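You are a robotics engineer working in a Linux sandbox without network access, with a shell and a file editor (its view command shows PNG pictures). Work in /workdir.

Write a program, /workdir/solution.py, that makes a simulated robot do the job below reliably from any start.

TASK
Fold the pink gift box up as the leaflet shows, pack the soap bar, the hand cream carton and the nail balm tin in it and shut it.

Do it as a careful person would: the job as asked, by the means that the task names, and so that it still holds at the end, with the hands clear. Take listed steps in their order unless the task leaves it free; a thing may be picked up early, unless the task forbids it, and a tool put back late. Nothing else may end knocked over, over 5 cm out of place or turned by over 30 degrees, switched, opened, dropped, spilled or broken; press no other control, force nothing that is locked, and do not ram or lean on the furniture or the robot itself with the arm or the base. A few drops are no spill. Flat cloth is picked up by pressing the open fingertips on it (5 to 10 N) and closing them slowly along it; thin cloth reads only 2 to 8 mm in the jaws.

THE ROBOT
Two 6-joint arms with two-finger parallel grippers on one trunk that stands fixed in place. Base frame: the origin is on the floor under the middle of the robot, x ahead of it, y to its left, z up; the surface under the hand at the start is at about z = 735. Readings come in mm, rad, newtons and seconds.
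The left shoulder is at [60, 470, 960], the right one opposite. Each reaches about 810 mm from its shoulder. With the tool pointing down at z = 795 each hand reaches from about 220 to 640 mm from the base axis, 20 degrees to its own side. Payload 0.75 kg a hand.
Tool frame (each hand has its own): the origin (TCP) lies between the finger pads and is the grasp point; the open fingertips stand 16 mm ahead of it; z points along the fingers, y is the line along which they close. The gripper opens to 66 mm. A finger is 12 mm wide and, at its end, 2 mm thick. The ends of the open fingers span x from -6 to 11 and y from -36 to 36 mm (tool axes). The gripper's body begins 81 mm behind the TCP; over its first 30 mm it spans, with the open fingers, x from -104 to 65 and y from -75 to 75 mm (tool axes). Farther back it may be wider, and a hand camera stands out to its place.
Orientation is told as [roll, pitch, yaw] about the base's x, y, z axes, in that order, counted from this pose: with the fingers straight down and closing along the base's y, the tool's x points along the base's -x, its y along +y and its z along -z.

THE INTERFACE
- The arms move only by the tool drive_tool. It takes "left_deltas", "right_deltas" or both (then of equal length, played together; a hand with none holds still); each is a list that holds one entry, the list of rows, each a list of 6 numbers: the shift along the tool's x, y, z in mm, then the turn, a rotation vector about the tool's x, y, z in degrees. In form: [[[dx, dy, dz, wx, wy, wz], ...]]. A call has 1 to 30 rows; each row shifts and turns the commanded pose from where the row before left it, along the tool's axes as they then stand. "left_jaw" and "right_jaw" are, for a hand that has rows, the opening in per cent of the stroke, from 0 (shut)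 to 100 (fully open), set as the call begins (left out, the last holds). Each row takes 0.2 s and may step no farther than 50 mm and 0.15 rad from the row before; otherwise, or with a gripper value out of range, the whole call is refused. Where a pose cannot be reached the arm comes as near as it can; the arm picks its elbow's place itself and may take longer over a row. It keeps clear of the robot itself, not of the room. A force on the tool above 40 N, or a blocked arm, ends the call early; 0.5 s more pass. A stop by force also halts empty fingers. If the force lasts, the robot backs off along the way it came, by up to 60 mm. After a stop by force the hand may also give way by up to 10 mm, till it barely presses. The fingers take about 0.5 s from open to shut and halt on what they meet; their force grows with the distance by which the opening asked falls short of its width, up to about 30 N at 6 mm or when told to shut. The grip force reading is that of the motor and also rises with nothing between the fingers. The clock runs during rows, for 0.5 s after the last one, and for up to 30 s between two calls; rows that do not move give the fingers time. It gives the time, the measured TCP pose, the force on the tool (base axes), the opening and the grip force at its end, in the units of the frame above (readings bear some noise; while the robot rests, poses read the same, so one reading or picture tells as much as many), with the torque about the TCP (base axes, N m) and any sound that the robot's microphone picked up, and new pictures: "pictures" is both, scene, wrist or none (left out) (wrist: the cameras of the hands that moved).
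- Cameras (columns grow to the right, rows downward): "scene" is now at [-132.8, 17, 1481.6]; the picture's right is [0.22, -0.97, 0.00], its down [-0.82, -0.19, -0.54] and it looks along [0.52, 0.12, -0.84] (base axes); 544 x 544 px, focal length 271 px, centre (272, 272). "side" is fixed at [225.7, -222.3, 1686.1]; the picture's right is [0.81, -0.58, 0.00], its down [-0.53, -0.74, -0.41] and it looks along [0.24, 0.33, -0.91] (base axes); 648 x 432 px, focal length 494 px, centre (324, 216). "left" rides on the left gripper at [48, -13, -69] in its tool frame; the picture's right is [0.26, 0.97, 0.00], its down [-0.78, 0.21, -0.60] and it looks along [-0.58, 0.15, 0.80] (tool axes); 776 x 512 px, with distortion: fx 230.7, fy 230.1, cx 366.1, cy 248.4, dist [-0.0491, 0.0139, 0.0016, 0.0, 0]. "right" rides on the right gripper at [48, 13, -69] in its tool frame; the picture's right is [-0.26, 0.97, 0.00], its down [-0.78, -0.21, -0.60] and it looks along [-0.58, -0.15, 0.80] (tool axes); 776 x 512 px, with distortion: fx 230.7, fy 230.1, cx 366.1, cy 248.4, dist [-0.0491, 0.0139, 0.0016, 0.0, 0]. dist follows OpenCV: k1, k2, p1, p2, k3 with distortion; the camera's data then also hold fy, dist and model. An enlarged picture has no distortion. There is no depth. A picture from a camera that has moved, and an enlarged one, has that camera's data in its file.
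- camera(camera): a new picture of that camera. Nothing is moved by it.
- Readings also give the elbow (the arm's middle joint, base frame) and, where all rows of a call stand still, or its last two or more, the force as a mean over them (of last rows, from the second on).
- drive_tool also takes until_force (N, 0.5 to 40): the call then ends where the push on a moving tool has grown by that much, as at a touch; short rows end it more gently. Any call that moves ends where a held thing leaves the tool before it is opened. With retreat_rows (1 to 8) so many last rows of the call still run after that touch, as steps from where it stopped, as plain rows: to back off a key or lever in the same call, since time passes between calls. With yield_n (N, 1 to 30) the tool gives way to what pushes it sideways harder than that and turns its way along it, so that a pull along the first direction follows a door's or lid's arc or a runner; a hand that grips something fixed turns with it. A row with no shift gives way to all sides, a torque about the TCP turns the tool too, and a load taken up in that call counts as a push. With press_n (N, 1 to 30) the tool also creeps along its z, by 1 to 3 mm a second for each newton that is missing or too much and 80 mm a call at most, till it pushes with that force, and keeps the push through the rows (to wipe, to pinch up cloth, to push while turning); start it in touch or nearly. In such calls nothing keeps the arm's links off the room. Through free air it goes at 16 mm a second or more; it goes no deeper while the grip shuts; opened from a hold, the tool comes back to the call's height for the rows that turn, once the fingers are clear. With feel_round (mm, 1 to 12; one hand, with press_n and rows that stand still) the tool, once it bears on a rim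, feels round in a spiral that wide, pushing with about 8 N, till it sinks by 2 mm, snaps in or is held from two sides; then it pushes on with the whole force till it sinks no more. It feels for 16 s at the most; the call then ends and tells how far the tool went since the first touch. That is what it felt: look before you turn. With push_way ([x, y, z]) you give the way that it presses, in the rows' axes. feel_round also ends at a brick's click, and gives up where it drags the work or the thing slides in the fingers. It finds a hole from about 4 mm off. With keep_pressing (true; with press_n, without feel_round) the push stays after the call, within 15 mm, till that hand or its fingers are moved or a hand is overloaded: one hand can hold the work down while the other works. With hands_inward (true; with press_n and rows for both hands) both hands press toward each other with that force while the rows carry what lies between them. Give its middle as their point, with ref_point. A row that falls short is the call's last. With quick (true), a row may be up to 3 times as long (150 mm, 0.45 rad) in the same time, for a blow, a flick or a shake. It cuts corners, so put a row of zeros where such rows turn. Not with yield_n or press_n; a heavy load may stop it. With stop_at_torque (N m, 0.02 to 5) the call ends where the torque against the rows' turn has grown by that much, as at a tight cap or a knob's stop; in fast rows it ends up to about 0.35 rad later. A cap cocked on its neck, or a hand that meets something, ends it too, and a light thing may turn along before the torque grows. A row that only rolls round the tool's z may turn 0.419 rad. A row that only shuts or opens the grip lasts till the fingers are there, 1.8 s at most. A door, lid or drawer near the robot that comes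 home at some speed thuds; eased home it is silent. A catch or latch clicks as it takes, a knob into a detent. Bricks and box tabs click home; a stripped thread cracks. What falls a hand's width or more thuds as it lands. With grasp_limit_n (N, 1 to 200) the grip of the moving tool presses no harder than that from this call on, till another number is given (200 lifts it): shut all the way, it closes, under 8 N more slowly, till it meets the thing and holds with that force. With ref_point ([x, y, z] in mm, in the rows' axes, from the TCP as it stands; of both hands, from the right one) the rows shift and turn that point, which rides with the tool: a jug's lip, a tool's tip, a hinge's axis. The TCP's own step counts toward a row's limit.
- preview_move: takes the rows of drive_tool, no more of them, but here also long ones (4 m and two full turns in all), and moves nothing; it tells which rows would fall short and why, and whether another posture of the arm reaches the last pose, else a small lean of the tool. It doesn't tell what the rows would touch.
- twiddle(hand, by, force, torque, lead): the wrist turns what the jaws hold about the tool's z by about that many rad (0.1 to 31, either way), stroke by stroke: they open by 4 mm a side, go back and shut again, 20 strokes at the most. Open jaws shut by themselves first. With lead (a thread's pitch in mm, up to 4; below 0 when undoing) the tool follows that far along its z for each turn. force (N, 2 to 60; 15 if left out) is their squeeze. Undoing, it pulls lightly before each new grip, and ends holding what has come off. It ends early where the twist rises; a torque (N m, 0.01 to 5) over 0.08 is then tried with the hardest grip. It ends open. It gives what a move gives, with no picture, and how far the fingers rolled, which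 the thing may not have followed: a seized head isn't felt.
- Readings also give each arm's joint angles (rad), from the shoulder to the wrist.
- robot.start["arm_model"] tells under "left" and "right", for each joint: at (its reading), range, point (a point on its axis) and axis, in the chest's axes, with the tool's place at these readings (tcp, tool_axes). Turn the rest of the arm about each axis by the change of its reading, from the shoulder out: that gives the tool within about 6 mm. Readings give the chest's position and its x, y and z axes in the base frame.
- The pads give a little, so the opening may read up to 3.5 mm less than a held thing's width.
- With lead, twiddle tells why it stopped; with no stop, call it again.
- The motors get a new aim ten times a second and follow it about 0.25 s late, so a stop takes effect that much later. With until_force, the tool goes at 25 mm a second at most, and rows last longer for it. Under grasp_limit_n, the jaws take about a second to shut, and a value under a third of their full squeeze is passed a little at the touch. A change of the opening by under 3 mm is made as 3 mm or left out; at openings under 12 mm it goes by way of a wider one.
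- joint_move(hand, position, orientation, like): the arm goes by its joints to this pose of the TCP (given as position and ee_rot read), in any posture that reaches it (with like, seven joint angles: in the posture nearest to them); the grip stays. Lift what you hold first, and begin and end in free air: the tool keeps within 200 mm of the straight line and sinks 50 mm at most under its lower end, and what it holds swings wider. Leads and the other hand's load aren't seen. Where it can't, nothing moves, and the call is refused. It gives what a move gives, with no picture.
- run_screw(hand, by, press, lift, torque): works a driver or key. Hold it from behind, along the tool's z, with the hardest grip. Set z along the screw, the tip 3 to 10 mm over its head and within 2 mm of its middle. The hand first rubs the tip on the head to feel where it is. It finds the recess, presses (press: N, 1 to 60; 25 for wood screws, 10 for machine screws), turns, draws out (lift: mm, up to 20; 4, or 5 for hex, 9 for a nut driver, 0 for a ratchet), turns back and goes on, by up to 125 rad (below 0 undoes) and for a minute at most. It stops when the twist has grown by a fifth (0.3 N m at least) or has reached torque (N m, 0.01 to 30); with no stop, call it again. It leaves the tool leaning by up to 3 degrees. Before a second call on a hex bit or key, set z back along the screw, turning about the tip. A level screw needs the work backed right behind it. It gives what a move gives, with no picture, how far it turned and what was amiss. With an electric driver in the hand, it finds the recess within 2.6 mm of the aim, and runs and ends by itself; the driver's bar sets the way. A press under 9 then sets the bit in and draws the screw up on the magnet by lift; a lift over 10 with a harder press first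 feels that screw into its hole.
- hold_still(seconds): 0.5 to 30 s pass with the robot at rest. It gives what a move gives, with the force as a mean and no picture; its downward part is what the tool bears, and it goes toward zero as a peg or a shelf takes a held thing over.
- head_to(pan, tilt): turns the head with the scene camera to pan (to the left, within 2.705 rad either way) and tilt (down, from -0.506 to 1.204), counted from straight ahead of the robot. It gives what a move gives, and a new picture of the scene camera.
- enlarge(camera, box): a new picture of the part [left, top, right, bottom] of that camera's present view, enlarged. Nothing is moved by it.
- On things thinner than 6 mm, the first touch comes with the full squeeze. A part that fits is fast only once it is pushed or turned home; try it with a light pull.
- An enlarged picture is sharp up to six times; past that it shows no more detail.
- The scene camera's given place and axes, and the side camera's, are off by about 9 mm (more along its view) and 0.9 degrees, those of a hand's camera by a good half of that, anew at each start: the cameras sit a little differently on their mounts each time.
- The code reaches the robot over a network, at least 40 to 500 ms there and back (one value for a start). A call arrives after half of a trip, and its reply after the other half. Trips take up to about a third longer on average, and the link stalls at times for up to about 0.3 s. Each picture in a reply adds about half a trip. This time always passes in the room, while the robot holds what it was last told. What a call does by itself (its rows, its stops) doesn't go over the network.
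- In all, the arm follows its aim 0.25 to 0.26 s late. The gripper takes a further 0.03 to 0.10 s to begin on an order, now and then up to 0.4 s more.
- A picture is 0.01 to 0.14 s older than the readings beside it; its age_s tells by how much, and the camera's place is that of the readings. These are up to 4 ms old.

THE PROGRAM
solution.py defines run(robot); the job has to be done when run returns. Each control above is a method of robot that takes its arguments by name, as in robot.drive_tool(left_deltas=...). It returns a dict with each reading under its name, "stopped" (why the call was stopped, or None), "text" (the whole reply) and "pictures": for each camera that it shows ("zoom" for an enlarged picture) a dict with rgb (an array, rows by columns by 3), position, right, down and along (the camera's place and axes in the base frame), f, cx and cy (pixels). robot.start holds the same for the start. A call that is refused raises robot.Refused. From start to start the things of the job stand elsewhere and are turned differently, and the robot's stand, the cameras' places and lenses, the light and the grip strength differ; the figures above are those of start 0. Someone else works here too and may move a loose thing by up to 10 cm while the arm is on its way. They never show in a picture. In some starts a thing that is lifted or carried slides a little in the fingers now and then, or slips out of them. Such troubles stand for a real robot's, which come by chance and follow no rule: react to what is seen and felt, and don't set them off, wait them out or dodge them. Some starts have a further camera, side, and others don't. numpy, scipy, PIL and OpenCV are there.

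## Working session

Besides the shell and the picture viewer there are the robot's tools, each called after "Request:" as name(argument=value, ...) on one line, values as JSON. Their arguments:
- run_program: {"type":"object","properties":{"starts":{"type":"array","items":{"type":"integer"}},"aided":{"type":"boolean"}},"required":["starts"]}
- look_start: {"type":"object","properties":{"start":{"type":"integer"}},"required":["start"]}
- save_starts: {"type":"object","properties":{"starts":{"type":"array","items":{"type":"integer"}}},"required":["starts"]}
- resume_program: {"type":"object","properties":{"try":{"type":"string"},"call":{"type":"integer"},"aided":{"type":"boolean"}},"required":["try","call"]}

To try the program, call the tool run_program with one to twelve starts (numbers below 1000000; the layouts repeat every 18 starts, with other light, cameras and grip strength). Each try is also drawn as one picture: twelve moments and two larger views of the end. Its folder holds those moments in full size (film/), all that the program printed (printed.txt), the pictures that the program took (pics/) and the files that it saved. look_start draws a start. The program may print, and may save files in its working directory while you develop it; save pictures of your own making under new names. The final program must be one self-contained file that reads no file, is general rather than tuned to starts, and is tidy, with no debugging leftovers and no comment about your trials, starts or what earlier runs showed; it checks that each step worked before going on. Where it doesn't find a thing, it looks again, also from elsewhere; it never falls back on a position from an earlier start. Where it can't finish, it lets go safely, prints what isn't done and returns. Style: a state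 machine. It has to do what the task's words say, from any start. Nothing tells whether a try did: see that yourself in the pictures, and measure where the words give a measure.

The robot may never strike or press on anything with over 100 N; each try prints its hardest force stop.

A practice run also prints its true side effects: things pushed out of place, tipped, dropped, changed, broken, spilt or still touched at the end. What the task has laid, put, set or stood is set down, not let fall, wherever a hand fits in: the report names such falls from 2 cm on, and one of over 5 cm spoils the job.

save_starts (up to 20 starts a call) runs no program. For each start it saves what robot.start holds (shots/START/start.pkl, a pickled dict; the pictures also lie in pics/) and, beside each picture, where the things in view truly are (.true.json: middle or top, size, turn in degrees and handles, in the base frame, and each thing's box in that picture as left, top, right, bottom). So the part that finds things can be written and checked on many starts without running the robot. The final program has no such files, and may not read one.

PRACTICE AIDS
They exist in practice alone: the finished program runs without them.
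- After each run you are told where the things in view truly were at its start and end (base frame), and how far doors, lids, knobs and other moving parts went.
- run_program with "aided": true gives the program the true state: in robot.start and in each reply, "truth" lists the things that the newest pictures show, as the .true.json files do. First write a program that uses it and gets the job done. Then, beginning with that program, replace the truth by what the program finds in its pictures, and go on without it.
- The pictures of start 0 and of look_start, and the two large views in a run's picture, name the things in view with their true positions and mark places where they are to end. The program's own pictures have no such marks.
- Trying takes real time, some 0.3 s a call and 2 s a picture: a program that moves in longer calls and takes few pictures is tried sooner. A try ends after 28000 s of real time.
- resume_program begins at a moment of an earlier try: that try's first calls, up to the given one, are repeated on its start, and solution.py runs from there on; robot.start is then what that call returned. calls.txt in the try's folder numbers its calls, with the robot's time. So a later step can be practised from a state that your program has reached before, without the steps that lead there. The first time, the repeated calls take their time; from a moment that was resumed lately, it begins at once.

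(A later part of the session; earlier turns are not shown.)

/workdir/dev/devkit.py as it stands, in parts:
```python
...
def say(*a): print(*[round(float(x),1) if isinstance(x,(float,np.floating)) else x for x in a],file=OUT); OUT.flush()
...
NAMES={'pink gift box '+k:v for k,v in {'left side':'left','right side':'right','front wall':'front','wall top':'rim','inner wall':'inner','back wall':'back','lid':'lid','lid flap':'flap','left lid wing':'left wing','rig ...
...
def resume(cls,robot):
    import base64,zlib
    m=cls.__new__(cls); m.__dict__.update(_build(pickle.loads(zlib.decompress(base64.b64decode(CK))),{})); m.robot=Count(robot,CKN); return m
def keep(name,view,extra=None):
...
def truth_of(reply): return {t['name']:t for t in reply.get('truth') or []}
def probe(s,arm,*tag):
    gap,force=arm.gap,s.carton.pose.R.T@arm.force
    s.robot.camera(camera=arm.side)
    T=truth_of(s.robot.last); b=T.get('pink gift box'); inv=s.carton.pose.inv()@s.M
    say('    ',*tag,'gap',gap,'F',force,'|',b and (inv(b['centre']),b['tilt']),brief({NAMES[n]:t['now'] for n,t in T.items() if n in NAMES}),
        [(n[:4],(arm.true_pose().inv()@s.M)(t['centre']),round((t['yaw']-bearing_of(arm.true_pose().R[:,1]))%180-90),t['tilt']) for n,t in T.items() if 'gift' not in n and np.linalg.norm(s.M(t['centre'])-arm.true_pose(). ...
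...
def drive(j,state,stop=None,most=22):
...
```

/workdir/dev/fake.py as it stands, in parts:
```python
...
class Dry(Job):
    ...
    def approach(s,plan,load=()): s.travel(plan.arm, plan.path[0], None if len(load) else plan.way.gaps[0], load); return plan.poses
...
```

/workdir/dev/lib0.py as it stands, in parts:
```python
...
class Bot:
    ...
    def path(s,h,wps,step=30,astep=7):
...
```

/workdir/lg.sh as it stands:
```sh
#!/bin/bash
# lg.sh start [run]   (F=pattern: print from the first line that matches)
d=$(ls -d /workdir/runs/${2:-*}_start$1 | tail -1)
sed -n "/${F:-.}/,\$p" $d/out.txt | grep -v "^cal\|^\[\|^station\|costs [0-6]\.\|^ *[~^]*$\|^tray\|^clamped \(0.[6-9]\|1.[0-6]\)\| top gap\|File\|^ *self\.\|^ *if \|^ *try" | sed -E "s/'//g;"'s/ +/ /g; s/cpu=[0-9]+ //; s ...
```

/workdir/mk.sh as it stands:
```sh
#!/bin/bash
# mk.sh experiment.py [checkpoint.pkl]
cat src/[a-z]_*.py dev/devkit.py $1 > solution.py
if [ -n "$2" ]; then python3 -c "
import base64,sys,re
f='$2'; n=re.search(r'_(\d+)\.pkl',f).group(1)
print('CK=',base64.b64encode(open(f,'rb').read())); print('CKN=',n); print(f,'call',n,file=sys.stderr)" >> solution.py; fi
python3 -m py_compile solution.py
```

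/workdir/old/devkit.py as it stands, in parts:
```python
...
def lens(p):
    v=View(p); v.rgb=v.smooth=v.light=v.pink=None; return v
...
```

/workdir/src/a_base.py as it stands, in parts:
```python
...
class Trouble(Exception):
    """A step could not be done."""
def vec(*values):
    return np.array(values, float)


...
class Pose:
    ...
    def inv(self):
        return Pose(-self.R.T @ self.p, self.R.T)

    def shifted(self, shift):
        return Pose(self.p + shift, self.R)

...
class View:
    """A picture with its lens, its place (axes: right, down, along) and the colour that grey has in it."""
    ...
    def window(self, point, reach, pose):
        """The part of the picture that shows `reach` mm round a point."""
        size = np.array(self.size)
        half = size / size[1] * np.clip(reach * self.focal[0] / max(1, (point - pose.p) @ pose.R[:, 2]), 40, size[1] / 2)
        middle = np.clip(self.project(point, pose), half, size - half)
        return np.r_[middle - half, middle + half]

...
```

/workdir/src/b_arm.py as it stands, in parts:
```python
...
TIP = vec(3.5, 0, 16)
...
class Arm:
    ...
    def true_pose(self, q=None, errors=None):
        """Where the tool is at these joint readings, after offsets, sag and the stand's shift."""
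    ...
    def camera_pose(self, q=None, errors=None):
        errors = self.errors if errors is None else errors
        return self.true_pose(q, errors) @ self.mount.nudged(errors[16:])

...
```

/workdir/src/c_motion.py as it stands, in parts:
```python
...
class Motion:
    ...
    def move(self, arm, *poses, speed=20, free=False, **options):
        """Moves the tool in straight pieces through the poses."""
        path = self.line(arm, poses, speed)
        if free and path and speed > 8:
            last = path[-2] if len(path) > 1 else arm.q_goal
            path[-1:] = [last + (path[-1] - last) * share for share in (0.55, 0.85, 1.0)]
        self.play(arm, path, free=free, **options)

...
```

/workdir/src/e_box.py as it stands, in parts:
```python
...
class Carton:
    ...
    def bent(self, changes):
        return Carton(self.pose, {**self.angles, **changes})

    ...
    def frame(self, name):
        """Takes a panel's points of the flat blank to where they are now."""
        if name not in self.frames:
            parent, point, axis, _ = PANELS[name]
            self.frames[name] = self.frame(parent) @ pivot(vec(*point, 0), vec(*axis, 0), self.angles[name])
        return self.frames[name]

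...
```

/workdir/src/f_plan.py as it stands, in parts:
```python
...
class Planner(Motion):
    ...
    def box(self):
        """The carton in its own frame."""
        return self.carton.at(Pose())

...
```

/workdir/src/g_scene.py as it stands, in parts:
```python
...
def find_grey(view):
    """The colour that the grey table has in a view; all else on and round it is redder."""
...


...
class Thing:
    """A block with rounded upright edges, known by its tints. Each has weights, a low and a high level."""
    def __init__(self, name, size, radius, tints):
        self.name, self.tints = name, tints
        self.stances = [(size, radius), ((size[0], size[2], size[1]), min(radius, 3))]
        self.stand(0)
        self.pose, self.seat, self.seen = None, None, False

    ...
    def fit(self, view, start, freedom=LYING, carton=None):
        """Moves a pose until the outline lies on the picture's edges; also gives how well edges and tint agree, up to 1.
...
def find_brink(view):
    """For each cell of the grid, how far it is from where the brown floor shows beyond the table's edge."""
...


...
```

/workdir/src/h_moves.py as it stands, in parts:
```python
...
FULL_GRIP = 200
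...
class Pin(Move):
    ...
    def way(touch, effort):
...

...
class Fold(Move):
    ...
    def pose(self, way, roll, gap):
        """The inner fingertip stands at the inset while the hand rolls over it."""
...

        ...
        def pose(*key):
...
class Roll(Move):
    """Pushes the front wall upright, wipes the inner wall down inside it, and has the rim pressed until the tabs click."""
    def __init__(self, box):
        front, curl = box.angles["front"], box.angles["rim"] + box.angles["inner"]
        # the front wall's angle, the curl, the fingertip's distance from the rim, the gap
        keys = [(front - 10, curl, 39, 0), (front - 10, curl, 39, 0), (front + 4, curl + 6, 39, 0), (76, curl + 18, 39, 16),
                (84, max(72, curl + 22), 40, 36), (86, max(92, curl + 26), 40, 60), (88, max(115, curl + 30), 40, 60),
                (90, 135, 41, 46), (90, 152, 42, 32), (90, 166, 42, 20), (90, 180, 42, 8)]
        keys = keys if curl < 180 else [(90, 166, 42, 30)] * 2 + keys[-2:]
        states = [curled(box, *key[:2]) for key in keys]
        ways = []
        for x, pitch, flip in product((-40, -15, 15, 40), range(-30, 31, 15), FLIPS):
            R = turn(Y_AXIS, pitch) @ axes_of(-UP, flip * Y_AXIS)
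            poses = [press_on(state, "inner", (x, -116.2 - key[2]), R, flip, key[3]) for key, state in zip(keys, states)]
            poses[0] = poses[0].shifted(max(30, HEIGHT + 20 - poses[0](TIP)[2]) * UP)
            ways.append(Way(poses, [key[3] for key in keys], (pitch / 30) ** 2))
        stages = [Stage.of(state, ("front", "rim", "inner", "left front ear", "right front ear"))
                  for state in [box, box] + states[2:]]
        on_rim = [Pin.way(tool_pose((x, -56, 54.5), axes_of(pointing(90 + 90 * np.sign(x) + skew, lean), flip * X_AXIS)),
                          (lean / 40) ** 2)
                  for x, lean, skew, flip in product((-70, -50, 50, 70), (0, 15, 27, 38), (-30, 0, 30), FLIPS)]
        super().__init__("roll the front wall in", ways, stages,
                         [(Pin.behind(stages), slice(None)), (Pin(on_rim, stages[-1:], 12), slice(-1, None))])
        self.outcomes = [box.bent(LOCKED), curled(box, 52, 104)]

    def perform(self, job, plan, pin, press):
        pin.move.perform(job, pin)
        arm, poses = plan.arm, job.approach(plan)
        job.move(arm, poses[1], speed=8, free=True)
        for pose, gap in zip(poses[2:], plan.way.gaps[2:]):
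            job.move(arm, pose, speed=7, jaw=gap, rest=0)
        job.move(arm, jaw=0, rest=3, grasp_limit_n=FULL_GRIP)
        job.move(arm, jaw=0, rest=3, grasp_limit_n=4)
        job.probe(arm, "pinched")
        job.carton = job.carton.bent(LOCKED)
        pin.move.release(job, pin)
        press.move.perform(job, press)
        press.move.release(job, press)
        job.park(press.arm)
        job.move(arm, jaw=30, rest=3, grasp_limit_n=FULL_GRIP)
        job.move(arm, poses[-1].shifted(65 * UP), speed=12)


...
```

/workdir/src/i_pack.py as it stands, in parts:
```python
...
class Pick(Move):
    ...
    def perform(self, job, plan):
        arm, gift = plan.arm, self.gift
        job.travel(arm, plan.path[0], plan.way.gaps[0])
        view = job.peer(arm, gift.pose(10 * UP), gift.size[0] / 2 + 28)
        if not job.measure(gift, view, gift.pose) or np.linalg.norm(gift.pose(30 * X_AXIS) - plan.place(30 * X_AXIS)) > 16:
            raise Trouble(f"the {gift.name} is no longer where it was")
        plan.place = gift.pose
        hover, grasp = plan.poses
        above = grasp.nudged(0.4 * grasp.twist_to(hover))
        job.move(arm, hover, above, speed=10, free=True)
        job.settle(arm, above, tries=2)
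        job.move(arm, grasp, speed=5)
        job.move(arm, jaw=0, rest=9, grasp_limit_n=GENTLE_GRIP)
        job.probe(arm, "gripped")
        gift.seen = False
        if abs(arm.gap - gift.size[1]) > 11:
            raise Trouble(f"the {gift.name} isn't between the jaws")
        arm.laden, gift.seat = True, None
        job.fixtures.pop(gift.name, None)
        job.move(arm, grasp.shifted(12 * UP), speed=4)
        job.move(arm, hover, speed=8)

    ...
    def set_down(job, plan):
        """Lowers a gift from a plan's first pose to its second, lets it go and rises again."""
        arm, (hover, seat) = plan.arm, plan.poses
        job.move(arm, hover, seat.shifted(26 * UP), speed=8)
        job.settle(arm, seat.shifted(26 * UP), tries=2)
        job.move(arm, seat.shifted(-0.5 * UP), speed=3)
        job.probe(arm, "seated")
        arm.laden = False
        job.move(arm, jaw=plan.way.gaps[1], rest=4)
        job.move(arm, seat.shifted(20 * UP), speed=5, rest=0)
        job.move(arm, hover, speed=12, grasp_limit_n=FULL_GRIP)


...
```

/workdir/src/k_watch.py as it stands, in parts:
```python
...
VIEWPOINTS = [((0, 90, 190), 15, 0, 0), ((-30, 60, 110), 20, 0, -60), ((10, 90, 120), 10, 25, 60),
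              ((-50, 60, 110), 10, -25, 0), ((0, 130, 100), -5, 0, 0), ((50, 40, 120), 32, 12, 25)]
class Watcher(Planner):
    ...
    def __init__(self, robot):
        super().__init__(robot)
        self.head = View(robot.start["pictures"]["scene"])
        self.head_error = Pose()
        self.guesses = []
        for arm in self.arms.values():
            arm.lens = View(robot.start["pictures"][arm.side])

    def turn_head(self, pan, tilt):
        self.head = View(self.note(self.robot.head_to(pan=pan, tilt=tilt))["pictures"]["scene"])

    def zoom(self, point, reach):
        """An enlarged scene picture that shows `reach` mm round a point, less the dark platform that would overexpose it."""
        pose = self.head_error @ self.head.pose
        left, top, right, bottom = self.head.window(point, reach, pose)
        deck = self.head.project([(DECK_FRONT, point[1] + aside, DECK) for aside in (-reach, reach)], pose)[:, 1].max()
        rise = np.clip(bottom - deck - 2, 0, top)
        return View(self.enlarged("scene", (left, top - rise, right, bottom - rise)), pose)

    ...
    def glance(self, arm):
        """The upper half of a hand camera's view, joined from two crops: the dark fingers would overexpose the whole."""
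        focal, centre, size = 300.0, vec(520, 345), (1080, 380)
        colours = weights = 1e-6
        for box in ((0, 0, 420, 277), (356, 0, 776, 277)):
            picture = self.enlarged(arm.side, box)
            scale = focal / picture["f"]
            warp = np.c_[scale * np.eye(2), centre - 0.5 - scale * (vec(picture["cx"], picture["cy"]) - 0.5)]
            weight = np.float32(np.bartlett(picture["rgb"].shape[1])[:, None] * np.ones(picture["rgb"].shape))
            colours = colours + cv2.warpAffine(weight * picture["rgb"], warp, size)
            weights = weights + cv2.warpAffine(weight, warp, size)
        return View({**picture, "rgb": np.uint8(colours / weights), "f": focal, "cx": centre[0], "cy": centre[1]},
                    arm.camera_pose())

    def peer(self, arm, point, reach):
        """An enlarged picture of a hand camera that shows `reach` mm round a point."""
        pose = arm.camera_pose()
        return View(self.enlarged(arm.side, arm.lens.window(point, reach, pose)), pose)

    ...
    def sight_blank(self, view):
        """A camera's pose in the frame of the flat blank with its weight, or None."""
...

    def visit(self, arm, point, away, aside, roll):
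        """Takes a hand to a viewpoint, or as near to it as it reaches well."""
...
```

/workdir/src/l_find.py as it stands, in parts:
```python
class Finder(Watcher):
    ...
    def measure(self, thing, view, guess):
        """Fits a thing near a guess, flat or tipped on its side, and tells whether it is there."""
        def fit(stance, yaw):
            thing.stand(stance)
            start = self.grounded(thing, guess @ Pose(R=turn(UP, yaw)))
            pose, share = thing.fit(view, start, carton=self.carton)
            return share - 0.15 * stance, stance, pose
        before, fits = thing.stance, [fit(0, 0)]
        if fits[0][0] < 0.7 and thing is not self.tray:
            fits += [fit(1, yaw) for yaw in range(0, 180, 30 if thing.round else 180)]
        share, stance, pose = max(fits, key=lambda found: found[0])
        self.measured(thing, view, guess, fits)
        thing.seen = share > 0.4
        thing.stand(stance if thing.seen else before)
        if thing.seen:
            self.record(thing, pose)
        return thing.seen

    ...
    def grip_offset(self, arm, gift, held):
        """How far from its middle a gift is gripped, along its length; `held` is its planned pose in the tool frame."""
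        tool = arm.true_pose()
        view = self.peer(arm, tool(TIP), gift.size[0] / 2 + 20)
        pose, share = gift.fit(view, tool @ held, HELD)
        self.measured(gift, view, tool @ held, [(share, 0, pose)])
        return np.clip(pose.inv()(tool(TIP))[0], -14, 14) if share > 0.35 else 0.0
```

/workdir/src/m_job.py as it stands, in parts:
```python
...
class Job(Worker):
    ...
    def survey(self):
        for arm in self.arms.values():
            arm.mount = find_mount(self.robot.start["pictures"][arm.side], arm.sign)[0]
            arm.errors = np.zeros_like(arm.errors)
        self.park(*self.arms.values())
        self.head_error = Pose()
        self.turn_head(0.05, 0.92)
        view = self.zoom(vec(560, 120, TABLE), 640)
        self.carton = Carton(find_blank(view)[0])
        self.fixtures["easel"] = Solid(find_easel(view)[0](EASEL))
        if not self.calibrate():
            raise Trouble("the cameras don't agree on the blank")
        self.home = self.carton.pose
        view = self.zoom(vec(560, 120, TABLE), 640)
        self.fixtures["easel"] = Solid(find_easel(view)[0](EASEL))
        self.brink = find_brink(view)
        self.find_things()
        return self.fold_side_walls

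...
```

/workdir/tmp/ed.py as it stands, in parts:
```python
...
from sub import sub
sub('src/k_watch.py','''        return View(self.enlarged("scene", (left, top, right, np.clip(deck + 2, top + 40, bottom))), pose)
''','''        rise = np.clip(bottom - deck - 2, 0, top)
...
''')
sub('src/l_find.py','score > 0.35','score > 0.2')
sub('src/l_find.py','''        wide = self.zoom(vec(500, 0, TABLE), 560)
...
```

```bash
cd /workdir && python3 - <<'EOF'
import sys; sys.path.insert(0,'dev'); from sub import sub
sub('src/k_watch.py','''bottom - rise)), pose)''','''bottom - rise)), pose, self.head.grey)''')
sub('src/k_watch.py','''                    arm.camera_pose())''','''                    arm.camera_pose(), arm.lens.grey)''')
sub('src/k_watch.py','''arm.lens.window(point, reach, pose)), pose)''','''arm.lens.window(point, reach, pose)), pose, arm.lens.grey)''')
sub('src/k_watch.py','''        for arm in self.arms.values():
            for spot, *angles in VIEWPOINTS:
                sighting = self.visit(arm, self.carton.pose(vec(arm.sign, 1, 1) * spot), *angles) and self.sight_blank(view := self.glance(arm))
                if sighting:
                    sightings.append((arm, arm.q, *sighting))
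''','''        for arm in self.arms.values():
            greys = []
            for spot, *angles in VIEWPOINTS:
                view = self.visit(arm, self.carton.pose(vec(arm.sign, 1, 1) * spot), *angles) and self.glance(arm)
                sighting = view and self.sight_blank(view)
                if sighting:
                    greys.append(find_grey(view))
                    arm.lens.grey = np.median(greys, axis=0)
                    sightings.append((arm, arm.q, *sighting))
''')
sub('src/m_job.py','''        self.brink = find_brink(view)
''','''        self.brink, self.head.grey = find_brink(view), find_grey(view)
''')
sub('src/l_find.py','''        """Fits a thing near a guess, flat or tipped on its side, and tells whether it is there."""''','''        """Fits a thing near a guess and tells whether it is there. One that may have fallen may lie on its side."""''')
sub('src/l_find.py','''        if fits[0][0] < 0.7 and thing is not self.tray:''','''        if fits[0][0] < 0.7 and (thing.fallen or before):''')
sub('src/l_find.py','''share - 0.15 * stance''','''share - 0.1 * (stance != before)''')
sub('src/l_find.py','''        before, fits = thing.stance, [fit(0, 0)]
''','''        before = thing.stance
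        fits = [fit(0, 0)]
''')
sub('src/l_find.py','''share > 0.4
''','''share > 0.25
''')
sub('src/l_find.py','''if share > 0.35 else''','''if share > 0.25 else''')
sub('src/g_scene.py','''        self.pose, self.seat, self.seen = None, None, False''','''        self.pose, self.seat, self.seen, self.fallen = None, None, False, False''')
sub('src/i_pack.py','''        gift.seen = False
''','''        gift.seen, gift.fallen = False, True
''')
sub('src/i_pack.py','''        arm.laden = False
        job.move(arm, jaw=plan.way.gaps[1], rest=4)''','''        arm.laden, gift.fallen = False, arm.gap < gift.size[1] - 12
        job.move(arm, jaw=plan.way.gaps[1], rest=4)''')
sub('src/i_pack.py','''        arm, (hover, seat) = plan.arm, plan.poses
''','''        arm, gift, (hover, seat) = plan.arm, plan.move.gift, plan.poses
''')
EOF
cat src/c_motion.py; for s in 21 30; do echo == $s; F="bend the front wall" W=170 ./lg.sh $s | head -32; done
```

```text
# ---------------------------------------------------------------- motion

JOINT_PACE = vec(1.6, 1.6, 1.3, 0.8, 0.8, 0.8)


def tool_pose(point, R, at=TIP):
    """The tool pose that puts the tool's point `at` on `point`."""
    return Pose(np.asarray(point, float) - R @ at, R)


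class Motion:
    """Turns paths of true tool poses into the robot's rows."""

    def __init__(self, robot):
        self.robot = robot
        self.arms = {side: Arm(side, robot.start) for side in SIDES}
        self.clicks = 0

    def note(self, reply):
        self.clicks += str(reply.get("heard", "")).count("click")
        for arm in self.arms.values():
            arm.read(reply)
        return reply

    def line(self, arm, poses, speed, q=None):
        """Joint readings along straight pieces through the poses, `speed` mm a row at the fingertips."""
        q = arm.q_goal if q is None else q
        here, path = arm.true_pose(q), []
        for goal in poses:
            start, end, w = here(TIP), goal(TIP), rotvec(goal.R @ here.R.T)
            count = int(max(1, np.ceil(np.linalg.norm(end - start) / speed), np.ceil(np.linalg.norm(w) * 200 / max(speed, 10))))
            for share in np.arange(1, count + 1) / count:
                q, miss = arm.solve(tool_pose(start + (end - start) * share, rot(w * share) @ here.R), q)
                if miss > 3:
                    raise Trouble(f"the {arm.side} hand can't reach {np.round(end)}")
                path.append(q)
            here = goal
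        return path

    def play(self, arm, path, push=None, jaw=None, rest=1, free=False, **options):
        """Runs a joint path; `push` is a force in N, or one for each row. A free move teaches how the arm droops."""
        pushes = np.atleast_2d(arm.push if push is None else push)
        count = max(len(path), len(pushes)) + rest
        path = list(path) + [path[-1] if len(path) else arm.q_goal] * (count - len(path))
        aims = arm.aims(path, np.vstack([pushes, np.repeat(pushes[-1:], count - len(pushes), 0)]))
        if jaw is not None:
            options[arm.side + "_jaw"] = float(np.clip(100 * jaw / FULL_GAP, 0, 100))
        while aims:
            rows, marks = self.rows(arm, aims)
            reply = self.note(self.robot.drive_tool(**{arm.side + "_deltas": [rows]}, **options))
            halt = reply["stopped"] or ("out of reach" in reply["text"] and "a pose was out of reach")
            if halt and "left the tool" not in halt:
                arm.rebase(arm.reading)
                raise Trouble(f"the {arm.side} hand was stopped: {halt}")
            if halt:
                row = re.search(r"row (\d+)", halt)
                marks = [0] + marks[:int(row.group(1)) - 1] if row else marks
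                arm.aim = arm.reading
                if arm.laden:
                    arm.rebase(arm.reading)
                    raise Trouble(f"the {arm.side} hand has lost its load")
            aims = aims[marks[-1]:]
        if free and not arm.push.any():
            arm.learn_droop(0.5)

    @staticmethod
    def rows(arm, aims):
        """One call's rows toward the aims, and how many aims are reached after each row."""
        rows, marks, done = [], [], 0
        while len(rows) < 30 and done < len(aims):
            step, back = arm.aim.twist_to(aims[done]), arm.aim.R.T
            parts = 1 + int(max(np.linalg.norm(step[:3]) / 48, np.linalg.norm(step[3:]) / 0.145))
            rows.append((np.r_[back @ step[:3], np.degrees(back @ step[3:])] / parts).tolist())
            arm.aim = arm.aim.nudged(step / parts)
            done += parts == 1
            marks.append(done)
        return rows, marks

    def move(self, arm, *poses, speed=20, free=False, **options):
        """Moves the tool in straight pieces through the poses."""
        path = self.line(arm, poses, speed)
        if free and path and speed > 8:
            last = path[-2] if len(path) > 1 else arm.q_goal
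            path[-1:] = [last + (path[-1] - last) * share for share in (0.55, 0.85, 1.0)]
        self.play(arm, path, free=free, **options)

    def press(self, arm, force):
        self.play(arm, [], np.linspace(arm.push, -force * UP, 3))

    def wait(self, seconds):
        self.note(self.robot.hold_still(seconds=seconds))

    def settle(self, arm, goal, within=1.2, tries=4):
        """Corrects a free hand until its fingertips read close to the goal."""
        q = arm.solve(goal, arm.q)[0]
        for _ in range(tries):
            if np.linalg.norm(arm.true_pose()(TIP) - goal(TIP)) < within:
                break
            arm.q_goal = arm.q.copy()
            self.play(arm, [(q + arm.q) / 2, q], free=True)
== 21
 307 bend front walls top right 1.4 {1} [-12 -133 49] [-0.2 0]
 307 pin left 0.2 [-60 84 7] [0.1 -0.2]
HALT 324 stopped in row 5 right hand: held thing left tool
 bent gap 6.8 F [2.6 -8 4.4] | [-1.9 -3  1] 0 fro=26 inn=4 lef=86 
 -> [-1.2 -2 -1.1] 0.90 rim=50 |
 335 roll front wall in right 0.0 [40 -129 63] [0 0]
 335 pin left 0.0 [-65 90 6] [0 0]
 335 pin left 0.6 [-70 -56 60] [0.3 0]
 pinched gap 29.7 F [1.7 1.5 3.4] | [0.4 22.6 2] 1 fro=-2 rim=142 rig=91 rfe=81
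 hover 72 0.00 [0.1 21.7 3.2] err [1.1 -0.2 0.1]
TROUBLE 359 box is no longer where it was
 -> [-3.4 33.1 3.4] 0.84 fro=15 rim=84 |rfe=22
 367 raise front wall left 2.8 [-87 15 37] [0 -0.6]
 -> [4.5 0.6 0.2] 0.90 fro=27 rig=78 |
 381 roll front wall in right 0.9 [40 -108 60] [-0.3 0]
 381 pin left 0.0 [-65 90 6] [0 0]
 381 pin left 0.5 [-70 -56 60] [0.3 0]
HALT 398 stopped in row 1 right hand: force on tool passed its limit at 51 N 
TROUBLE 398 right hand was stopped: stopped in row 1 right hand: force on tool passed its limit at 51 N 
 -> [6.5 11.9 6.9] 0.90 fro=35 lfe=93 rig=85 rfe=93 |rim=6 inn=-6
Traceback most recent call last:
 statetrouble=stateNone
RuntimeError: too many tries
== 30
bend front walls top costs inf
 316 move box left 0.3 [90 0 36] [-0.1 -0.3]
 -> [2.6 4 -0] 0.83 | err [1.5 0.6 0.2] 
 scene tray 0.03
 328 bend front walls top right 1.7 {1} [-20 -133 55] [0 0.2]
 328 pin left 0.2 [65 80 8] [-0 -0.3]
 hover 342 0.77 [1.7 -1.2 -0.1] err [1.2 1 0.3]
HALT 345 stopped in row 5 right hand: held thing left tool
 bent gap 8.0 F [0.6 -0.2 3.1] | [-0.1 -3.2 1] 0 fro=24 inn=2 lef=87 rig=83 
 -> [2.2 -3.4 0.3] 0.83 rim=51 | err [1 0.6 -0.1] 
 scene tray 0.03
 357 roll front wall in right 0.1 [40 -128 63] [0 0]
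 357 pin left 0.2 [-66 80 8] [-0.1 -0.2]
 357 pin left 1.8 [-70 -56 60] [0.2 -0.1]
 pinched gap 13.3 F [1.8 2.5 1.7] | [3.5 3.8 3] 2 fro=-7 rim=159 inn=7 bac=2 lef=85 rig=83 
 hover 67 0.63 [-1.6 2.4 1.1] err [-4.9 -1.1 -1.5]
 -> [1 15.4 1.8] 0.86 fro=8 inn=8 |inn=7
 scene tray 0.03
 398 raise front wall right 6.8 [92 15 36] [-0.2 0.3]
 -> [1.1 -0.1 -0.2] 0.87 fro=21 inn=3 | err [1.2 0.8 0] 
 scene tray 0.03
raise front wall costs 7.1
 412 move box left 0.3 [92 0 36] [-0.2 -0.3]
 -> [2 -3.2 0.3] 0.90 |
search tray [428 -578 72] 0.34
 scene tray 0.03
roll front wall in costs inf
 423 move box left 0.3 [92 0 36] [-0.2 0.2]
 -> [-2.4 2.1 1.8] 0.92 |
search tray [428 -578 72] 0.32
 scene tray 0.00
 435 roll front wall in right 1.8 [15 -108 56] [-0.5 0]
```

```bash
cd /workdir && cat >> dev/devkit.py <<'EOF'
View.grey=1.0; Thing.fallen=False
def snap(j,name,spot=(0,-80,40),reach=130):
    cv2.imwrite(f'snap_{j.robot.n:04d}_{name}.png',j.zoom(j.carton.pose(spot),reach).rgb[...,::-1])
EOF
cat > dev/e3.py <<'EOF'
def run(robot):
    j=resume(Aided,robot)
    def perform(self,job,plan,pin,press):
        pin.move.perform(job, pin)
        arm, poses = plan.arm, job.approach(plan)
        job.move(arm, poses[1], speed=8, free=True)
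        flip=np.sign(plan.way.poses[1].R[1,1])
        def pr(i):
            rel=plan.place.inv()@arm.true_pose()
            job.probe(arm,i,rel(TIP+(0,flip*arm.gap/2,0))[1:],plan.way.poses[i](TIP+(0,flip*plan.way.gaps[i]/2,0))[1:]); snap(job,str(i))
        pr(1)
        for i,(pose, gap) in enumerate(zip(poses[2:], plan.way.gaps[2:])):
            job.move(arm, pose, speed=7, jaw=gap, rest=0); pr(i+2)
        raise RuntimeError
    Roll.perform=perform
    try: drive(j,j.fold_front_wall)
    except Exception: say(traceback.format_exc()[-100:])
EOF
ls runs/050_start21/ck_fold_front*; ./mk.sh dev/e3.py runs/050_start21/ck_fold_front_wall_335.pkl; grep -h "pinched" runs/0[45]*/out.txt | cut -c1-140 | sed 's/  */ /g' | tail -12
```

```text
runs/050_start21/ck_fold_front_wall_283.pkl
runs/050_start21/ck_fold_front_wall_293.pkl
runs/050_start21/ck_fold_front_wall_307.pkl
runs/050_start21/ck_fold_front_wall_335.pkl
runs/050_start21/ck_fold_front_wall_381.pkl
 pinched gap 6.0 F [ 0.2 0.6 -1. ] | (array([ 0.6, -0.2, 1. ]), 0) fro=90 rim=75 inn=106 lef=90 lfe=90 lbe=88 rig=90 rfe=90 []
 pinched gap 6.1 F [ 1. 1.9 -0.3] | (array([-2.3, -0.9, 1. ]), 0) fro=90 rim=76 inn=104 lef=89 lfe=90 lbe=88 rig=89 rfe=90 []
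 pinched gap 5.9 F [-0.3 2.1 0.2] | (array([-1.7, -1.4, 1. ]), 0) fro=90 rim=80 inn=100 lef=89 lfe=90 lbe=87 rig=89 rfe=90 []
 pinched gap 6.1 F [ 1.4 -0. -1.7] | (array([-0.8, -1. , 1. ]), 0) fro=90 rim=75 inn=105 lef=89 lfe=90 lbe=88 rig=89 rfe=90 []
 pinched gap 29.7 F [1.7 1.5 3.4] | (array([ 0.4, 22.6, 2. ]), 1) fro=-2 rim=142 lef=89 lfe=88 lbe=87 rig=91 rfe=81 []
 pinched gap 6.1 F [1.3 2.1 0.1] | (array([-5. , -2.9, 1. ]), 0) fro=90 rim=82 inn=98 lef=90 lfe=90 lbe=88 rig=89 rfe=90 []
 pinched gap 6.1 F [-0.4 3. -0.1] | (array([-0.9, -1.8, 1. ]), 0) fro=90 rim=83 inn=97 lef=90 lfe=90 lbe=88 rig=89 rfe=90 []
 pinched gap 6.0 F [-0.4 1.7 0.2] | (array([-3.1, -2.3, 1. ]), 0) fro=90 rim=84 inn=97 lef=89 lfe=90 lbe=88 rig=89 rfe=90 []
 pinched gap 6.0 F [-0.6 -1. -0.1] | (array([-2.5, -0.1, 1. ]), 0) fro=90 rim=75 inn=106 lef=90 lfe=90 rig=89 rfe=90 rbe=87 []
 pinched gap 6.0 F [ 0. 2.4 -0.3] | (array([-1. , -0.8, 1. ]), 0) fro=90 rim=83 inn=98 lef=89 lfe=90 lbe=88 rig=89 rfe=90 []
 pinched gap 13.3 F [1.8 2.5 1.7] | (array([3.5, 3.8, 3. ]), 2) fro=-7 rim=159 inn=7 bac=2 lef=85 lfe=91 lbe=88 rig=83 rfe=90 []
 pinched gap 0.0 F [-2.7 3.3 -0.6] | (array([ 1.1, -0.9, 2. ]), 1) fro=-2 rim=142 inn=15 lef=77 lfe=90 lbe=88 rig=72 rfe=95 []runs/050_start21/ck_fold_front_wall_335.pkl call 335
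```

Request:
resume_program(try="050_start21", call=335, aided=true)

```text
start 21: the program ran to its end; ended at 814 s after 0 calls; force stops 0; side effects: none; picture: runs/051_start21/film.png
truly, at the start (base frame, mm): pink gift box middle [337.0, 20.0, 736.0], turned -51.0 degrees; soap bar middle [641.0, -215.0, 749.0], turned 122.0 degrees; pink gift box inside top [338.0, 20.0, 737.0], turned -51.0 degrees; hand cream carton middle [562.0, -156.0, 749.0], turned -156.0 degrees; nail balm tin middle [561.0, -255.0, 748.0], turned 116.0 degrees; pink gift box back wall middle [404.0, 73.0, 736.0], turned to -0.0 degrees (shut 90.0, open 0.0); pink gift box left back ear middle [334.0, 160.0, 736.0], turned to 0.0 degrees (shut 90.0, open 0.0); pink gift box left side middle [267.0, 107.0, 736.0], turned to -0.0 degrees (shut 90.0, open 0.0); pink gift box lid middle [468.0, 124.0, 736.0], turned to -0.0 degrees (shut 90.0, open 0.0); pink gift box left lid wing middle [407.0, 206.0, 736.0], turned to 0.0 degrees (shut 90.0, open 0.0); pink gift box front wall middle [270.0, -34.0, 736.0], turned to -0.0 degrees (shut 90.0, open 0.0); pink gift box left front ear middle [200.0, 53.0, 736.0], turned to -0.0 degrees (shut 90.0, open 0.0); pink gift box right back ear middle [473.0, -14.0, 736.0], turned to 0.0 degrees (shut 90.0, open 0.0); pink gift box wall top middle [248.0, -52.0, 736.0], turned to -0.0 degrees (shut 90.0, open 0.0); pink gift box right side middle [407.0, -68.0, 736.0], turned to -0.0 degrees (shut 90.0, open 0.0); pink gift box inner wall middle [226.0, -69.0, 736.0], turned to -0.0 degrees (shut 90.0, open 0.0)
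truly, at the end (base frame, mm): pink gift box middle [368.0, 18.0, 736.0], turned -44.0 degrees; soap bar middle [641.0, -215.0, 749.0], turned 122.0 degrees; pink gift box inside top [368.0, 19.0, 737.0], turned -44.0 degrees; hand cream carton middle [562.0, -156.0, 749.0], turned -156.0 degrees; nail balm tin middle [561.0, -255.0, 748.0], turned 116.0 degrees; pink gift box left lid wing middle [413.0, 212.0, 736.0], turned to 0.4 degrees (shut 90.0, open 0.0); pink gift box left back ear middle [365.0, 102.0, 764.0], turned to 87.7 degrees (shut 90.0, open 0.0); gift box leaflet middle [677.0, 320.0, 868.0], turned -53.0 degrees; pink gift box inner wall middle [295.0, -58.0, 796.0], turned to 1.5 degrees (shut 90.0, open 0.0); pink gift box lid flap middle [538.0, 195.0, 736.0], turned to 0.1 degrees (shut 90.0, open 0.0); gift goods tray middle [585.0, -202.0, 739.0], turned 116.0 degrees; pink gift box right front ear middle [370.0, -66.0, 765.0], turned to 87.0 degrees (shut 90.0, open 0.0); pink gift box left side middle [304.0, 79.0, 762.0], turned to 85.7 degrees (shut 90.0, open 0.0); pink gift box lid middle [484.0, 139.0, 736.0], turned to 0.0 degrees (shut 90.0, open 0.0); pink gift box wall top middle [296.0, -56.0, 768.0], turned to 49.5 degrees (shut 90.0, open 0.0); pink gift box back wall middle [427.0, 80.0, 736.0], turned to -0.0 degrees (shut 90.0, open 0.0)
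truly, parts that move: pink gift box back wall turns from 90 (shut) to 0 (open) degrees: -0 at the start, -5.9 to 5.1 on the way, -0 at the end; pink gift box left back ear turns from 90 (shut) to 0 (open) degrees: 0 at the start, -24.7 to 147.7 on the way, 87.7 at the end; pink gift box left side turns from 90 (shut) to 0 (open) degrees: -0 at the start, -0 to 147.8 on the way, 85.7 at the end; pink gift box lid turns from 90 (shut) to 0 (open) degrees: -0 at the start, -0.2 to 5.2 on the way, 0 at the end; pink gift box left lid wing turns from 90 (shut) to 0 (open) degrees: 0 at the start, 0 to 0.4 on the way, 0.4 at the end; pink gift box front wall turns from 90 (shut) to 0 (open) degrees: -0 at the start, -1.4 to 68.6 on the way, 34.8 at the end; pink gift box left front ear turns from 90 (shut) to 0 (open) degrees: -0 at the start, -24.7 to 148.9 on the way, 87.9 at the end; pink gift box right back ear turns from 90 (shut) to 0 (open) degrees: 0 at the start, -10.1 to 148.8 on the way, 88.4 at the end
```

```bash
cd /workdir; cut -c1-170 $(ls -d runs/*_start21|tail -1)/out.txt | sed 's/  */ /g; s/ [lr][fb]e=[0-9]*//g'
```

```text
roll the front wall in costs 1.9
 335 t=0 cpu=2 roll the front wall in right 0.0 {} [ 40 -129 63] [0. 0.]
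 335 t=0 cpu=2 hold the box down left 0.0 {} [-65 90 6] [0. 0.]
 335 t=0 cpu=2 hold the box down left 0.6 {} [-70 -56 60] [0.3 0. ]
ries[plans[0].move.what] += 1
 ~~~~~~~~~~^^^^^^^^^^^^^^^^^^^^
KeyError: 'roll the front wall in'
```

```bash
cd /workdir && sed -i 's/m.robot=Count(robot,CKN); return m/m.robot=Count(robot,CKN); m.tries=Counter(m.tries); m.tally=[]; return m/' dev/devkit.py && ./mk.sh dev/e3.py runs/050_start21/ck_fold_front_wall_335.pkl
```

```text
runs/050_start21/ck_fold_front_wall_335.pkl call 335
```

Request:
resume_program(try="050_start21", call=335, aided=true)

```text
start 21: the program ran to its end; ended at 853 s after 37 calls; force stops 0; side effects: gift box front is still touched; gift box inner is still touched; gift box back is still touched; picture: runs/052_start21/film.png
truly, at the start (base frame, mm): pink gift box middle [337.0, 20.0, 736.0], turned -51.0 degrees; soap bar middle [641.0, -215.0, 749.0], turned 122.0 degrees; pink gift box inside top [338.0, 20.0, 737.0], turned -51.0 degrees; hand cream carton middle [562.0, -156.0, 749.0], turned -156.0 degrees; nail balm tin middle [561.0, -255.0, 748.0], turned 116.0 degrees; pink gift box back wall middle [404.0, 73.0, 736.0], turned to -0.0 degrees (shut 90.0, open 0.0); pink gift box left back ear middle [334.0, 160.0, 736.0], turned to 0.0 degrees (shut 90.0, open 0.0); pink gift box left side middle [267.0, 107.0, 736.0], turned to -0.0 degrees (shut 90.0, open 0.0); pink gift box lid middle [468.0, 124.0, 736.0], turned to -0.0 degrees (shut 90.0, open 0.0); pink gift box left lid wing middle [407.0, 206.0, 736.0], turned to 0.0 degrees (shut 90.0, open 0.0); pink gift box front wall middle [270.0, -34.0, 736.0], turned to -0.0 degrees (shut 90.0, open 0.0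); pink gift box left front ear middle [200.0, 53.0, 736.0], turned to -0.0 degrees (shut 90.0, open 0.0); pink gift box right back ear middle [473.0, -14.0, 736.0], turned to 0.0 degrees (shut 90.0, open 0.0); pink gift box wall top middle [248.0, -52.0, 736.0], turned to -0.0 degrees (shut 90.0, open 0.0); pink gift box right side middle [407.0, -68.0, 736.0], turned to -0.0 degrees (shut 90.0, open 0.0); pink gift box inner wall middle [226.0, -69.0, 736.0], turned to -0.0 degrees (shut 90.0, open 0.0)
truly, at the end (base frame, mm): pink gift box middle [367.0, 18.0, 736.0], turned -44.0 degrees; soap bar middle [641.0, -215.0, 749.0], turned 122.0 degrees; pink gift box inside top [368.0, 19.0, 737.0], turned -44.0 degrees; hand cream carton middle [562.0, -156.0, 749.0], turned -156.0 degrees; nail balm tin middle [561.0, -255.0, 748.0], turned 116.0 degrees; pink gift box right front ear middle [368.0, -63.0, 762.0], turned to 89.6 degrees (shut 90.0, open 0.0); pink gift box left back ear middle [365.0, 100.0, 762.0], turned to 87.7 degrees (shut 90.0, open 0.0); pink gift box inner wall middle [329.0, -21.0, 764.0], turned to 102.2 degrees (shut 90.0, open 0.0); pink gift box front wall middle [325.0, -25.0, 762.0], turned to 89.5 degrees (shut 90.0, open 0.0); pink gift box wall top middle [326.0, -24.0, 789.0], turned to 74.5 degrees (shut 90.0, open 0.0); pink gift box back wall middle [427.0, 79.0, 736.0], turned to 0.0 degrees (shut 90.0, open 0.0); pink gift box right side middle [429.0, -43.0, 762.0], turned to 88.6 degrees (shut 90.0, open 0.0); pink gift box left lid wing middle [413.0, 211.0, 736.0], turned to 0.4 degrees (shut 90.0, open 0.0); pink gift box left side middle [305.0, 78.0, 762.0], turned to 89.3 degrees (shut 90.0, open 0.0); pink gift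 box lid middle [484.0, 138.0, 736.0], turned to 0.0 degrees (shut 90.0, open 0.0); pink gift box left front ear middle [286.0, 16.0, 762.0], turned to 89.6 degrees (shut 90.0, open 0.0)
truly, parts that move: pink gift box back wall turns from 90 (shut) to 0 (open) degrees: -0 at the start, -0 to 0.4 on the way, 0 at the end; pink gift box left back ear turns from 90 (shut) to 0 (open) degrees: 0 at the start, 0 to 87.7 on the way, 87.7 at the end; pink gift box left side turns from 90 (shut) to 0 (open) degrees: -0 at the start, -0 to 90.1 on the way, 89.3 at the end; pink gift box lid turns from 90 (shut) to 0 (open) degrees: -0 at the start, -0 to -0 on the way, 0 at the end; pink gift box left lid wing turns from 90 (shut) to 0 (open) degrees: 0 at the start, 0 to 0.4 on the way, 0.4 at the end; pink gift box front wall turns from 90 (shut) to 0 (open) degrees: -0 at the start, -0 to 89.5 on the way, 89.5 at the end; pink gift box left front ear turns from 90 (shut) to 0 (open) degrees: -0 at the start, -0 to 89.9 on the way, 89.6 at the end; pink gift box right back ear turns from 90 (shut) to 0 (open) degrees: 0 at the start, 0 to 88.4 on the way, 88.4 at the end
```

```bash
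cd /workdir; d=$(ls -d runs/*_start21|tail -1); cut -c1-190 $d/out.txt | sed 's/  */ /g; s/ [lr]be=[0-9]*//g; s/array//'; cat > tmp/snaps.py <<'EOF'
import cv2,glob,sys,numpy as np
fs=sorted(glob.glob(sys.argv[1]+'/snap_*.png')); 
if len(sys.argv)>2: fs=[fs[int(i)] for i in sys.argv[2:]]
ims=[cv2.resize(cv2.imread(f),(300,300),interpolation=cv2.INTER_AREA) for f in fs]; c=min(4,len(ims)); ims+=[ims[0]*0]*(-len(ims)%c)
cv2.imwrite('/workdir/tmp/a.png',np.vstack([np.hstack(ims[i:i+c]) for i in range(0,len(ims),c)]))
EOF
python3 tmp/snaps.py $d 1 2 3 4
```

```text
roll the front wall in costs 1.9
 335 t=0 cpu=1 roll the front wall in right 0.0 {} [ 40 -129 63] [0. 0.]
 335 t=0 cpu=1 hold the box down left 0.0 {} [-65 90 6] [0. 0.]
 335 t=0 cpu=1 hold the box down left 0.6 {} [-70 -56 60] [0.3 0. ]
 1 [-127.5 63.4] [-128.8 63.2] gap 0.0 F [0. 1.1 0.6] | (([-0.1, -0.2, 1. ]), 0) fro=35 rim=50 lef=86 lfe=88 rfe=87 []
 2 [-101.1 77.1] [-100.9 78.4] gap 0.0 F [-0.1 -2.5 -0.1] | (([-0.1, -0.2, 1. ]), 0) fro=43 rim=50 lef=86 lfe=88 rfe=87 []
 3 [-39. 75.] [-38. 78.] gap 15.8 F [ 0.7 -4.3 1.3] | (([-0.1, -0.2, 1. ]), 0) fro=76 rim=69 inn=4 lef=86 lfe=88 rig=84 rfe=88 []
 4 [-25.2 69.3] [-25. 71.7] gap 35.8 F [ 0.5 -3.8 0.8] | (([-0.1, -0.2, 1. ]), 0) fro=81 rim=75 inn=6 lef=86 lfe=89 rig=85 rfe=90 []
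 5 [-17. 54.5] [-18.9 55.1] gap 60.0 F [-0.8 0.5 2.3] | (([-0.1, -0.2, 1. ]), 0) fro=78 rim=92 inn=10 lef=90 lfe=89 rig=90 rfe=90 []
 6 [-16.1 41.3] [-19.8 38.2] gap 59.6 F [ 0.3 -0.7 6.4] | (([-0.1, -0.2, 1. ]), 0) fro=81 rim=59 inn=60 lef=90 lfe=90 rig=90 rfe=90 []
 7 [-23.5 23.4] [-25.3 24.7] gap 46.2 F [ 0.5 -2.6 1.6] | (([-1.5, -3. , 1. ]), 0) fro=86 rim=63 inn=73 lef=90 lfe=90 rig=90 rfe=90 []
 8 [-35.6 12.9] [-34.2 16.4] gap 29.9 F [ 0.1 -1.8 1.1] | (([-1.5, -3. , 1. ]), 0) fro=89 rim=88 inn=66 lef=90 lfe=90 rig=89 rfe=90 []
 9 [-41.8 11.9] [-43.5 12.4] gap 20.2 F [-1.1 4.7 -0.5] | (([-0.8, -2.3, 1. ]), 0) fro=89 rim=92 inn=71 lef=89 lfe=90 rig=89 rfe=90 []
 10 [-52.2 12. ] [-53.6 10.8] gap 8.7 F [ 0.8 -0.2 0.4] | (([-0.8, -0.9, 1. ]), 0) fro=90 rim=74 inn=102 lef=89 lfe=90 rig=89 rfe=90 []
~~~~~^^^^^^^^^^^^^^
 File "solution.py", line 2450, in perform
 raise RuntimeError
RuntimeError
```

View /workdir/tmp/a.png

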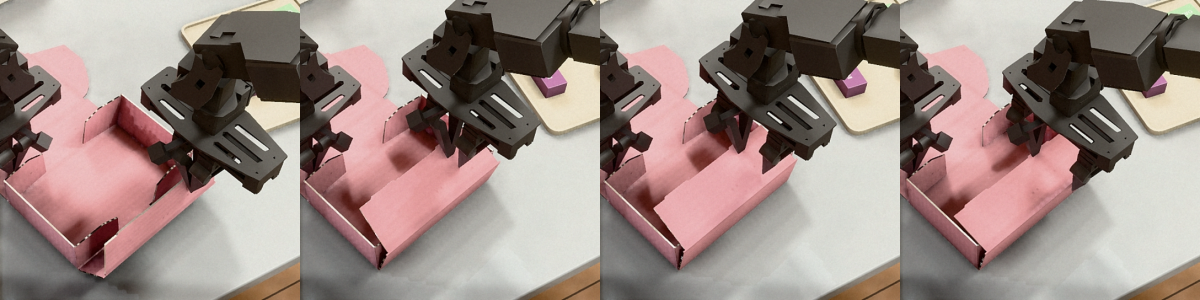

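```bash
cd /workdir && python3 - <<'EOF'
import sys; sys.path.insert(0,'dev'); from sub import sub
sub('src/h_moves.py','''        keys = [(front - 10, curl, 39, 0), (front - 10, curl, 39, 0), (front + 4, curl + 6, 39, 0), (76, curl + 18, 39, 16),
                (84, max(72, curl + 22), 40, 36), (86, max(92, curl + 26), 40, 60), (88, max(115, curl + 30), 40, 60),
                (90, 135, 41, 46), (90, 152, 42, 32), (90, 166, 42, 20), (90, 180, 42, 8)]
''','''        keys = [(front - 10, curl, 36, 0), (front - 10, curl, 36, 0), (front + 4, curl + 6, 35, 0), (62, curl + 14, 34, 13),
                (74, curl + 19, 34, 24), (79, max(74, curl + 22), 34, 35), (81, max(83, curl + 24), 34, 45),
                (81, max(93, curl + 26), 36, 53), (83, max(105, curl + 28), 36, 53), (87, max(118, curl + 30), 37, 48),
                (90, 135, 39, 42), (90, 152, 41, 31), (90, 166, 42, 20), (90, 180, 42, 8)]
''')
sub('src/h_moves.py','''        job.probe(arm, "pinched")
''','''        job.probe(arm, "pinched")
        if not 3 < arm.gap < 10:
            raise Trouble("the front wall isn't between the jaws")
''')
EOF
cat > dev/e3.py <<'EOF'
BIAS=3
def run(robot):
    j=resume(Aided,robot)
    def perform(self,job,plan,pin,press):
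        pin.move.perform(job, pin)
        arm, poses = plan.arm, job.approach(plan)
        poses=[p.shifted(BIAS*plan.place.R[:,1]) for p in poses]
        job.move(arm, poses[1], speed=8, free=True)
        flip=np.sign(plan.way.poses[1].R[1,1])
        def pr(i):
            rel=plan.place.inv()@arm.true_pose(); job.robot.camera(camera='left' if arm.side=='right' else 'right'); T=truth_of(job.robot.last)
            a={NAMES[n]:t['now'] for n,t in T.items() if n in NAMES}; b=job.box.bent(a)
            say(i,rel(TIP+(0,flip*arm.gap/2,0))[1:],rel(TIP+(0,-flip*arm.gap/2,0))[1],[a.get(k) for k in('front','rim','inner')],'edge',b.frame('inner')((0,-167.1,0))[1:],'top',b.frame('front')((0,-111.5,0))[1],job.carton.pose.R.T@arm.force)
        for i,(pose, gap) in enumerate(zip(poses[2:], plan.way.gaps[2:])):
            job.move(arm, pose, speed=7, jaw=gap, rest=0); pr(i+2)
        job.move(arm, jaw=0, rest=3, grasp_limit_n=FULL_GRIP); job.probe(arm,'pinched')
        raise RuntimeError
    Roll.perform=perform
    try: drive(j,j.fold_front_wall)
    except Exception: say(traceback.format_exc()[-100:])
EOF
./mk.sh dev/e3.py runs/050_start21/ck_fold_front_wall_335.pkl
```

```text
runs/050_start21/ck_fold_front_wall_335.pkl call 335
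```

Request:
resume_program(try="050_start21", call=335, aided=true)

```text
start 21: the program ran to its end; ended at 856 s after 34 calls; force stops 0; side effects: gift box front is still touched; gift box inner is still touched; gift box back is still touched; picture: runs/053_start21/film.png
truly, at the start (base frame, mm): pink gift box middle [337.0, 20.0, 736.0], turned -51.0 degrees; soap bar middle [641.0, -215.0, 749.0], turned 122.0 degrees; pink gift box inside top [338.0, 20.0, 737.0], turned -51.0 degrees; hand cream carton middle [562.0, -156.0, 749.0], turned -156.0 degrees; nail balm tin middle [561.0, -255.0, 748.0], turned 116.0 degrees; pink gift box back wall middle [404.0, 73.0, 736.0], turned to -0.0 degrees (shut 90.0, open 0.0); pink gift box left back ear middle [334.0, 160.0, 736.0], turned to 0.0 degrees (shut 90.0, open 0.0); pink gift box left side middle [267.0, 107.0, 736.0], turned to -0.0 degrees (shut 90.0, open 0.0); pink gift box lid middle [468.0, 124.0, 736.0], turned to -0.0 degrees (shut 90.0, open 0.0); pink gift box left lid wing middle [407.0, 206.0, 736.0], turned to 0.0 degrees (shut 90.0, open 0.0); pink gift box front wall middle [270.0, -34.0, 736.0], turned to -0.0 degrees (shut 90.0, open 0.0); pink gift box left front ear middle [200.0, 53.0, 736.0], turned to -0.0 degrees (shut 90.0, open 0.0); pink gift box right back ear middle [473.0, -14.0, 736.0], turned to 0.0 degrees (shut 90.0, open 0.0); pink gift box wall top middle [248.0, -52.0, 736.0], turned to -0.0 degrees (shut 90.0, open 0.0); pink gift box right side middle [407.0, -68.0, 736.0], turned to -0.0 degrees (shut 90.0, open 0.0); pink gift box inner wall middle [226.0, -69.0, 736.0], turned to -0.0 degrees (shut 90.0, open 0.0)
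truly, at the end (base frame, mm): pink gift box middle [371.0, 19.0, 736.0], turned -43.0 degrees; soap bar middle [641.0, -215.0, 749.0], turned 122.0 degrees; pink gift box inside top [371.0, 20.0, 737.0], turned -43.0 degrees; hand cream carton middle [562.0, -156.0, 749.0], turned -156.0 degrees; nail balm tin middle [561.0, -255.0, 748.0], turned 116.0 degrees; pink gift box right front ear middle [373.0, -62.0, 762.0], turned to 89.6 degrees (shut 90.0, open 0.0); pink gift box left back ear middle [367.0, 102.0, 762.0], turned to 87.6 degrees (shut 90.0, open 0.0); pink gift box inner wall middle [333.0, -21.0, 764.0], turned to 106.4 degrees (shut 90.0, open 0.0); pink gift box front wall middle [330.0, -24.0, 762.0], turned to 89.7 degrees (shut 90.0, open 0.0); pink gift box wall top middle [331.0, -23.0, 789.0], turned to 73.9 degrees (shut 90.0, open 0.0); pink gift box back wall middle [429.0, 82.0, 736.0], turned to -0.0 degrees (shut 90.0, open 0.0); pink gift box right side middle [434.0, -40.0, 762.0], turned to 88.8 degrees (shut 90.0, open 0.0); pink gift box left lid wing middle [412.0, 214.0, 736.0], turned to 0.4 degrees (shut 90.0, open 0.0); pink gift box left side middle [307.0, 78.0, 762.0], turned to 88.8 degrees (shut 90.0, open 0.0); pink gift box lid middle [485.0, 142.0, 736.0], turned to 0.0 degrees (shut 90.0, open 0.0); pink gift box left front ear middle [290.0, 16.0, 762.0], turned to 89.6 degrees (shut 90.0, open 0.0)
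truly, parts that move: pink gift box back wall turns from 90 (shut) to 0 (open) degrees: -0 at the start, -0 to 0.8 on the way, -0 at the end; pink gift box left back ear turns from 90 (shut) to 0 (open) degrees: 0 at the start, 0 to 87.7 on the way, 87.6 at the end; pink gift box left side turns from 90 (shut) to 0 (open) degrees: -0 at the start, -0 to 90.6 on the way, 88.8 at the end; pink gift box lid turns from 90 (shut) to 0 (open) degrees: -0 at the start, -0 to -0 on the way, 0 at the end; pink gift box left lid wing turns from 90 (shut) to 0 (open) degrees: 0 at the start, 0 to 0.4 on the way, 0.4 at the end; pink gift box front wall turns from 90 (shut) to 0 (open) degrees: -0 at the start, -0 to 90.5 on the way, 89.7 at the end; pink gift box left front ear turns from 90 (shut) to 0 (open) degrees: -0 at the start, -0 to 91.8 on the way, 89.6 at the end; pink gift box right back ear turns from 90 (shut) to 0 (open) degrees: 0 at the start, 0 to 88.4 on the way, 88.4 at the end
```

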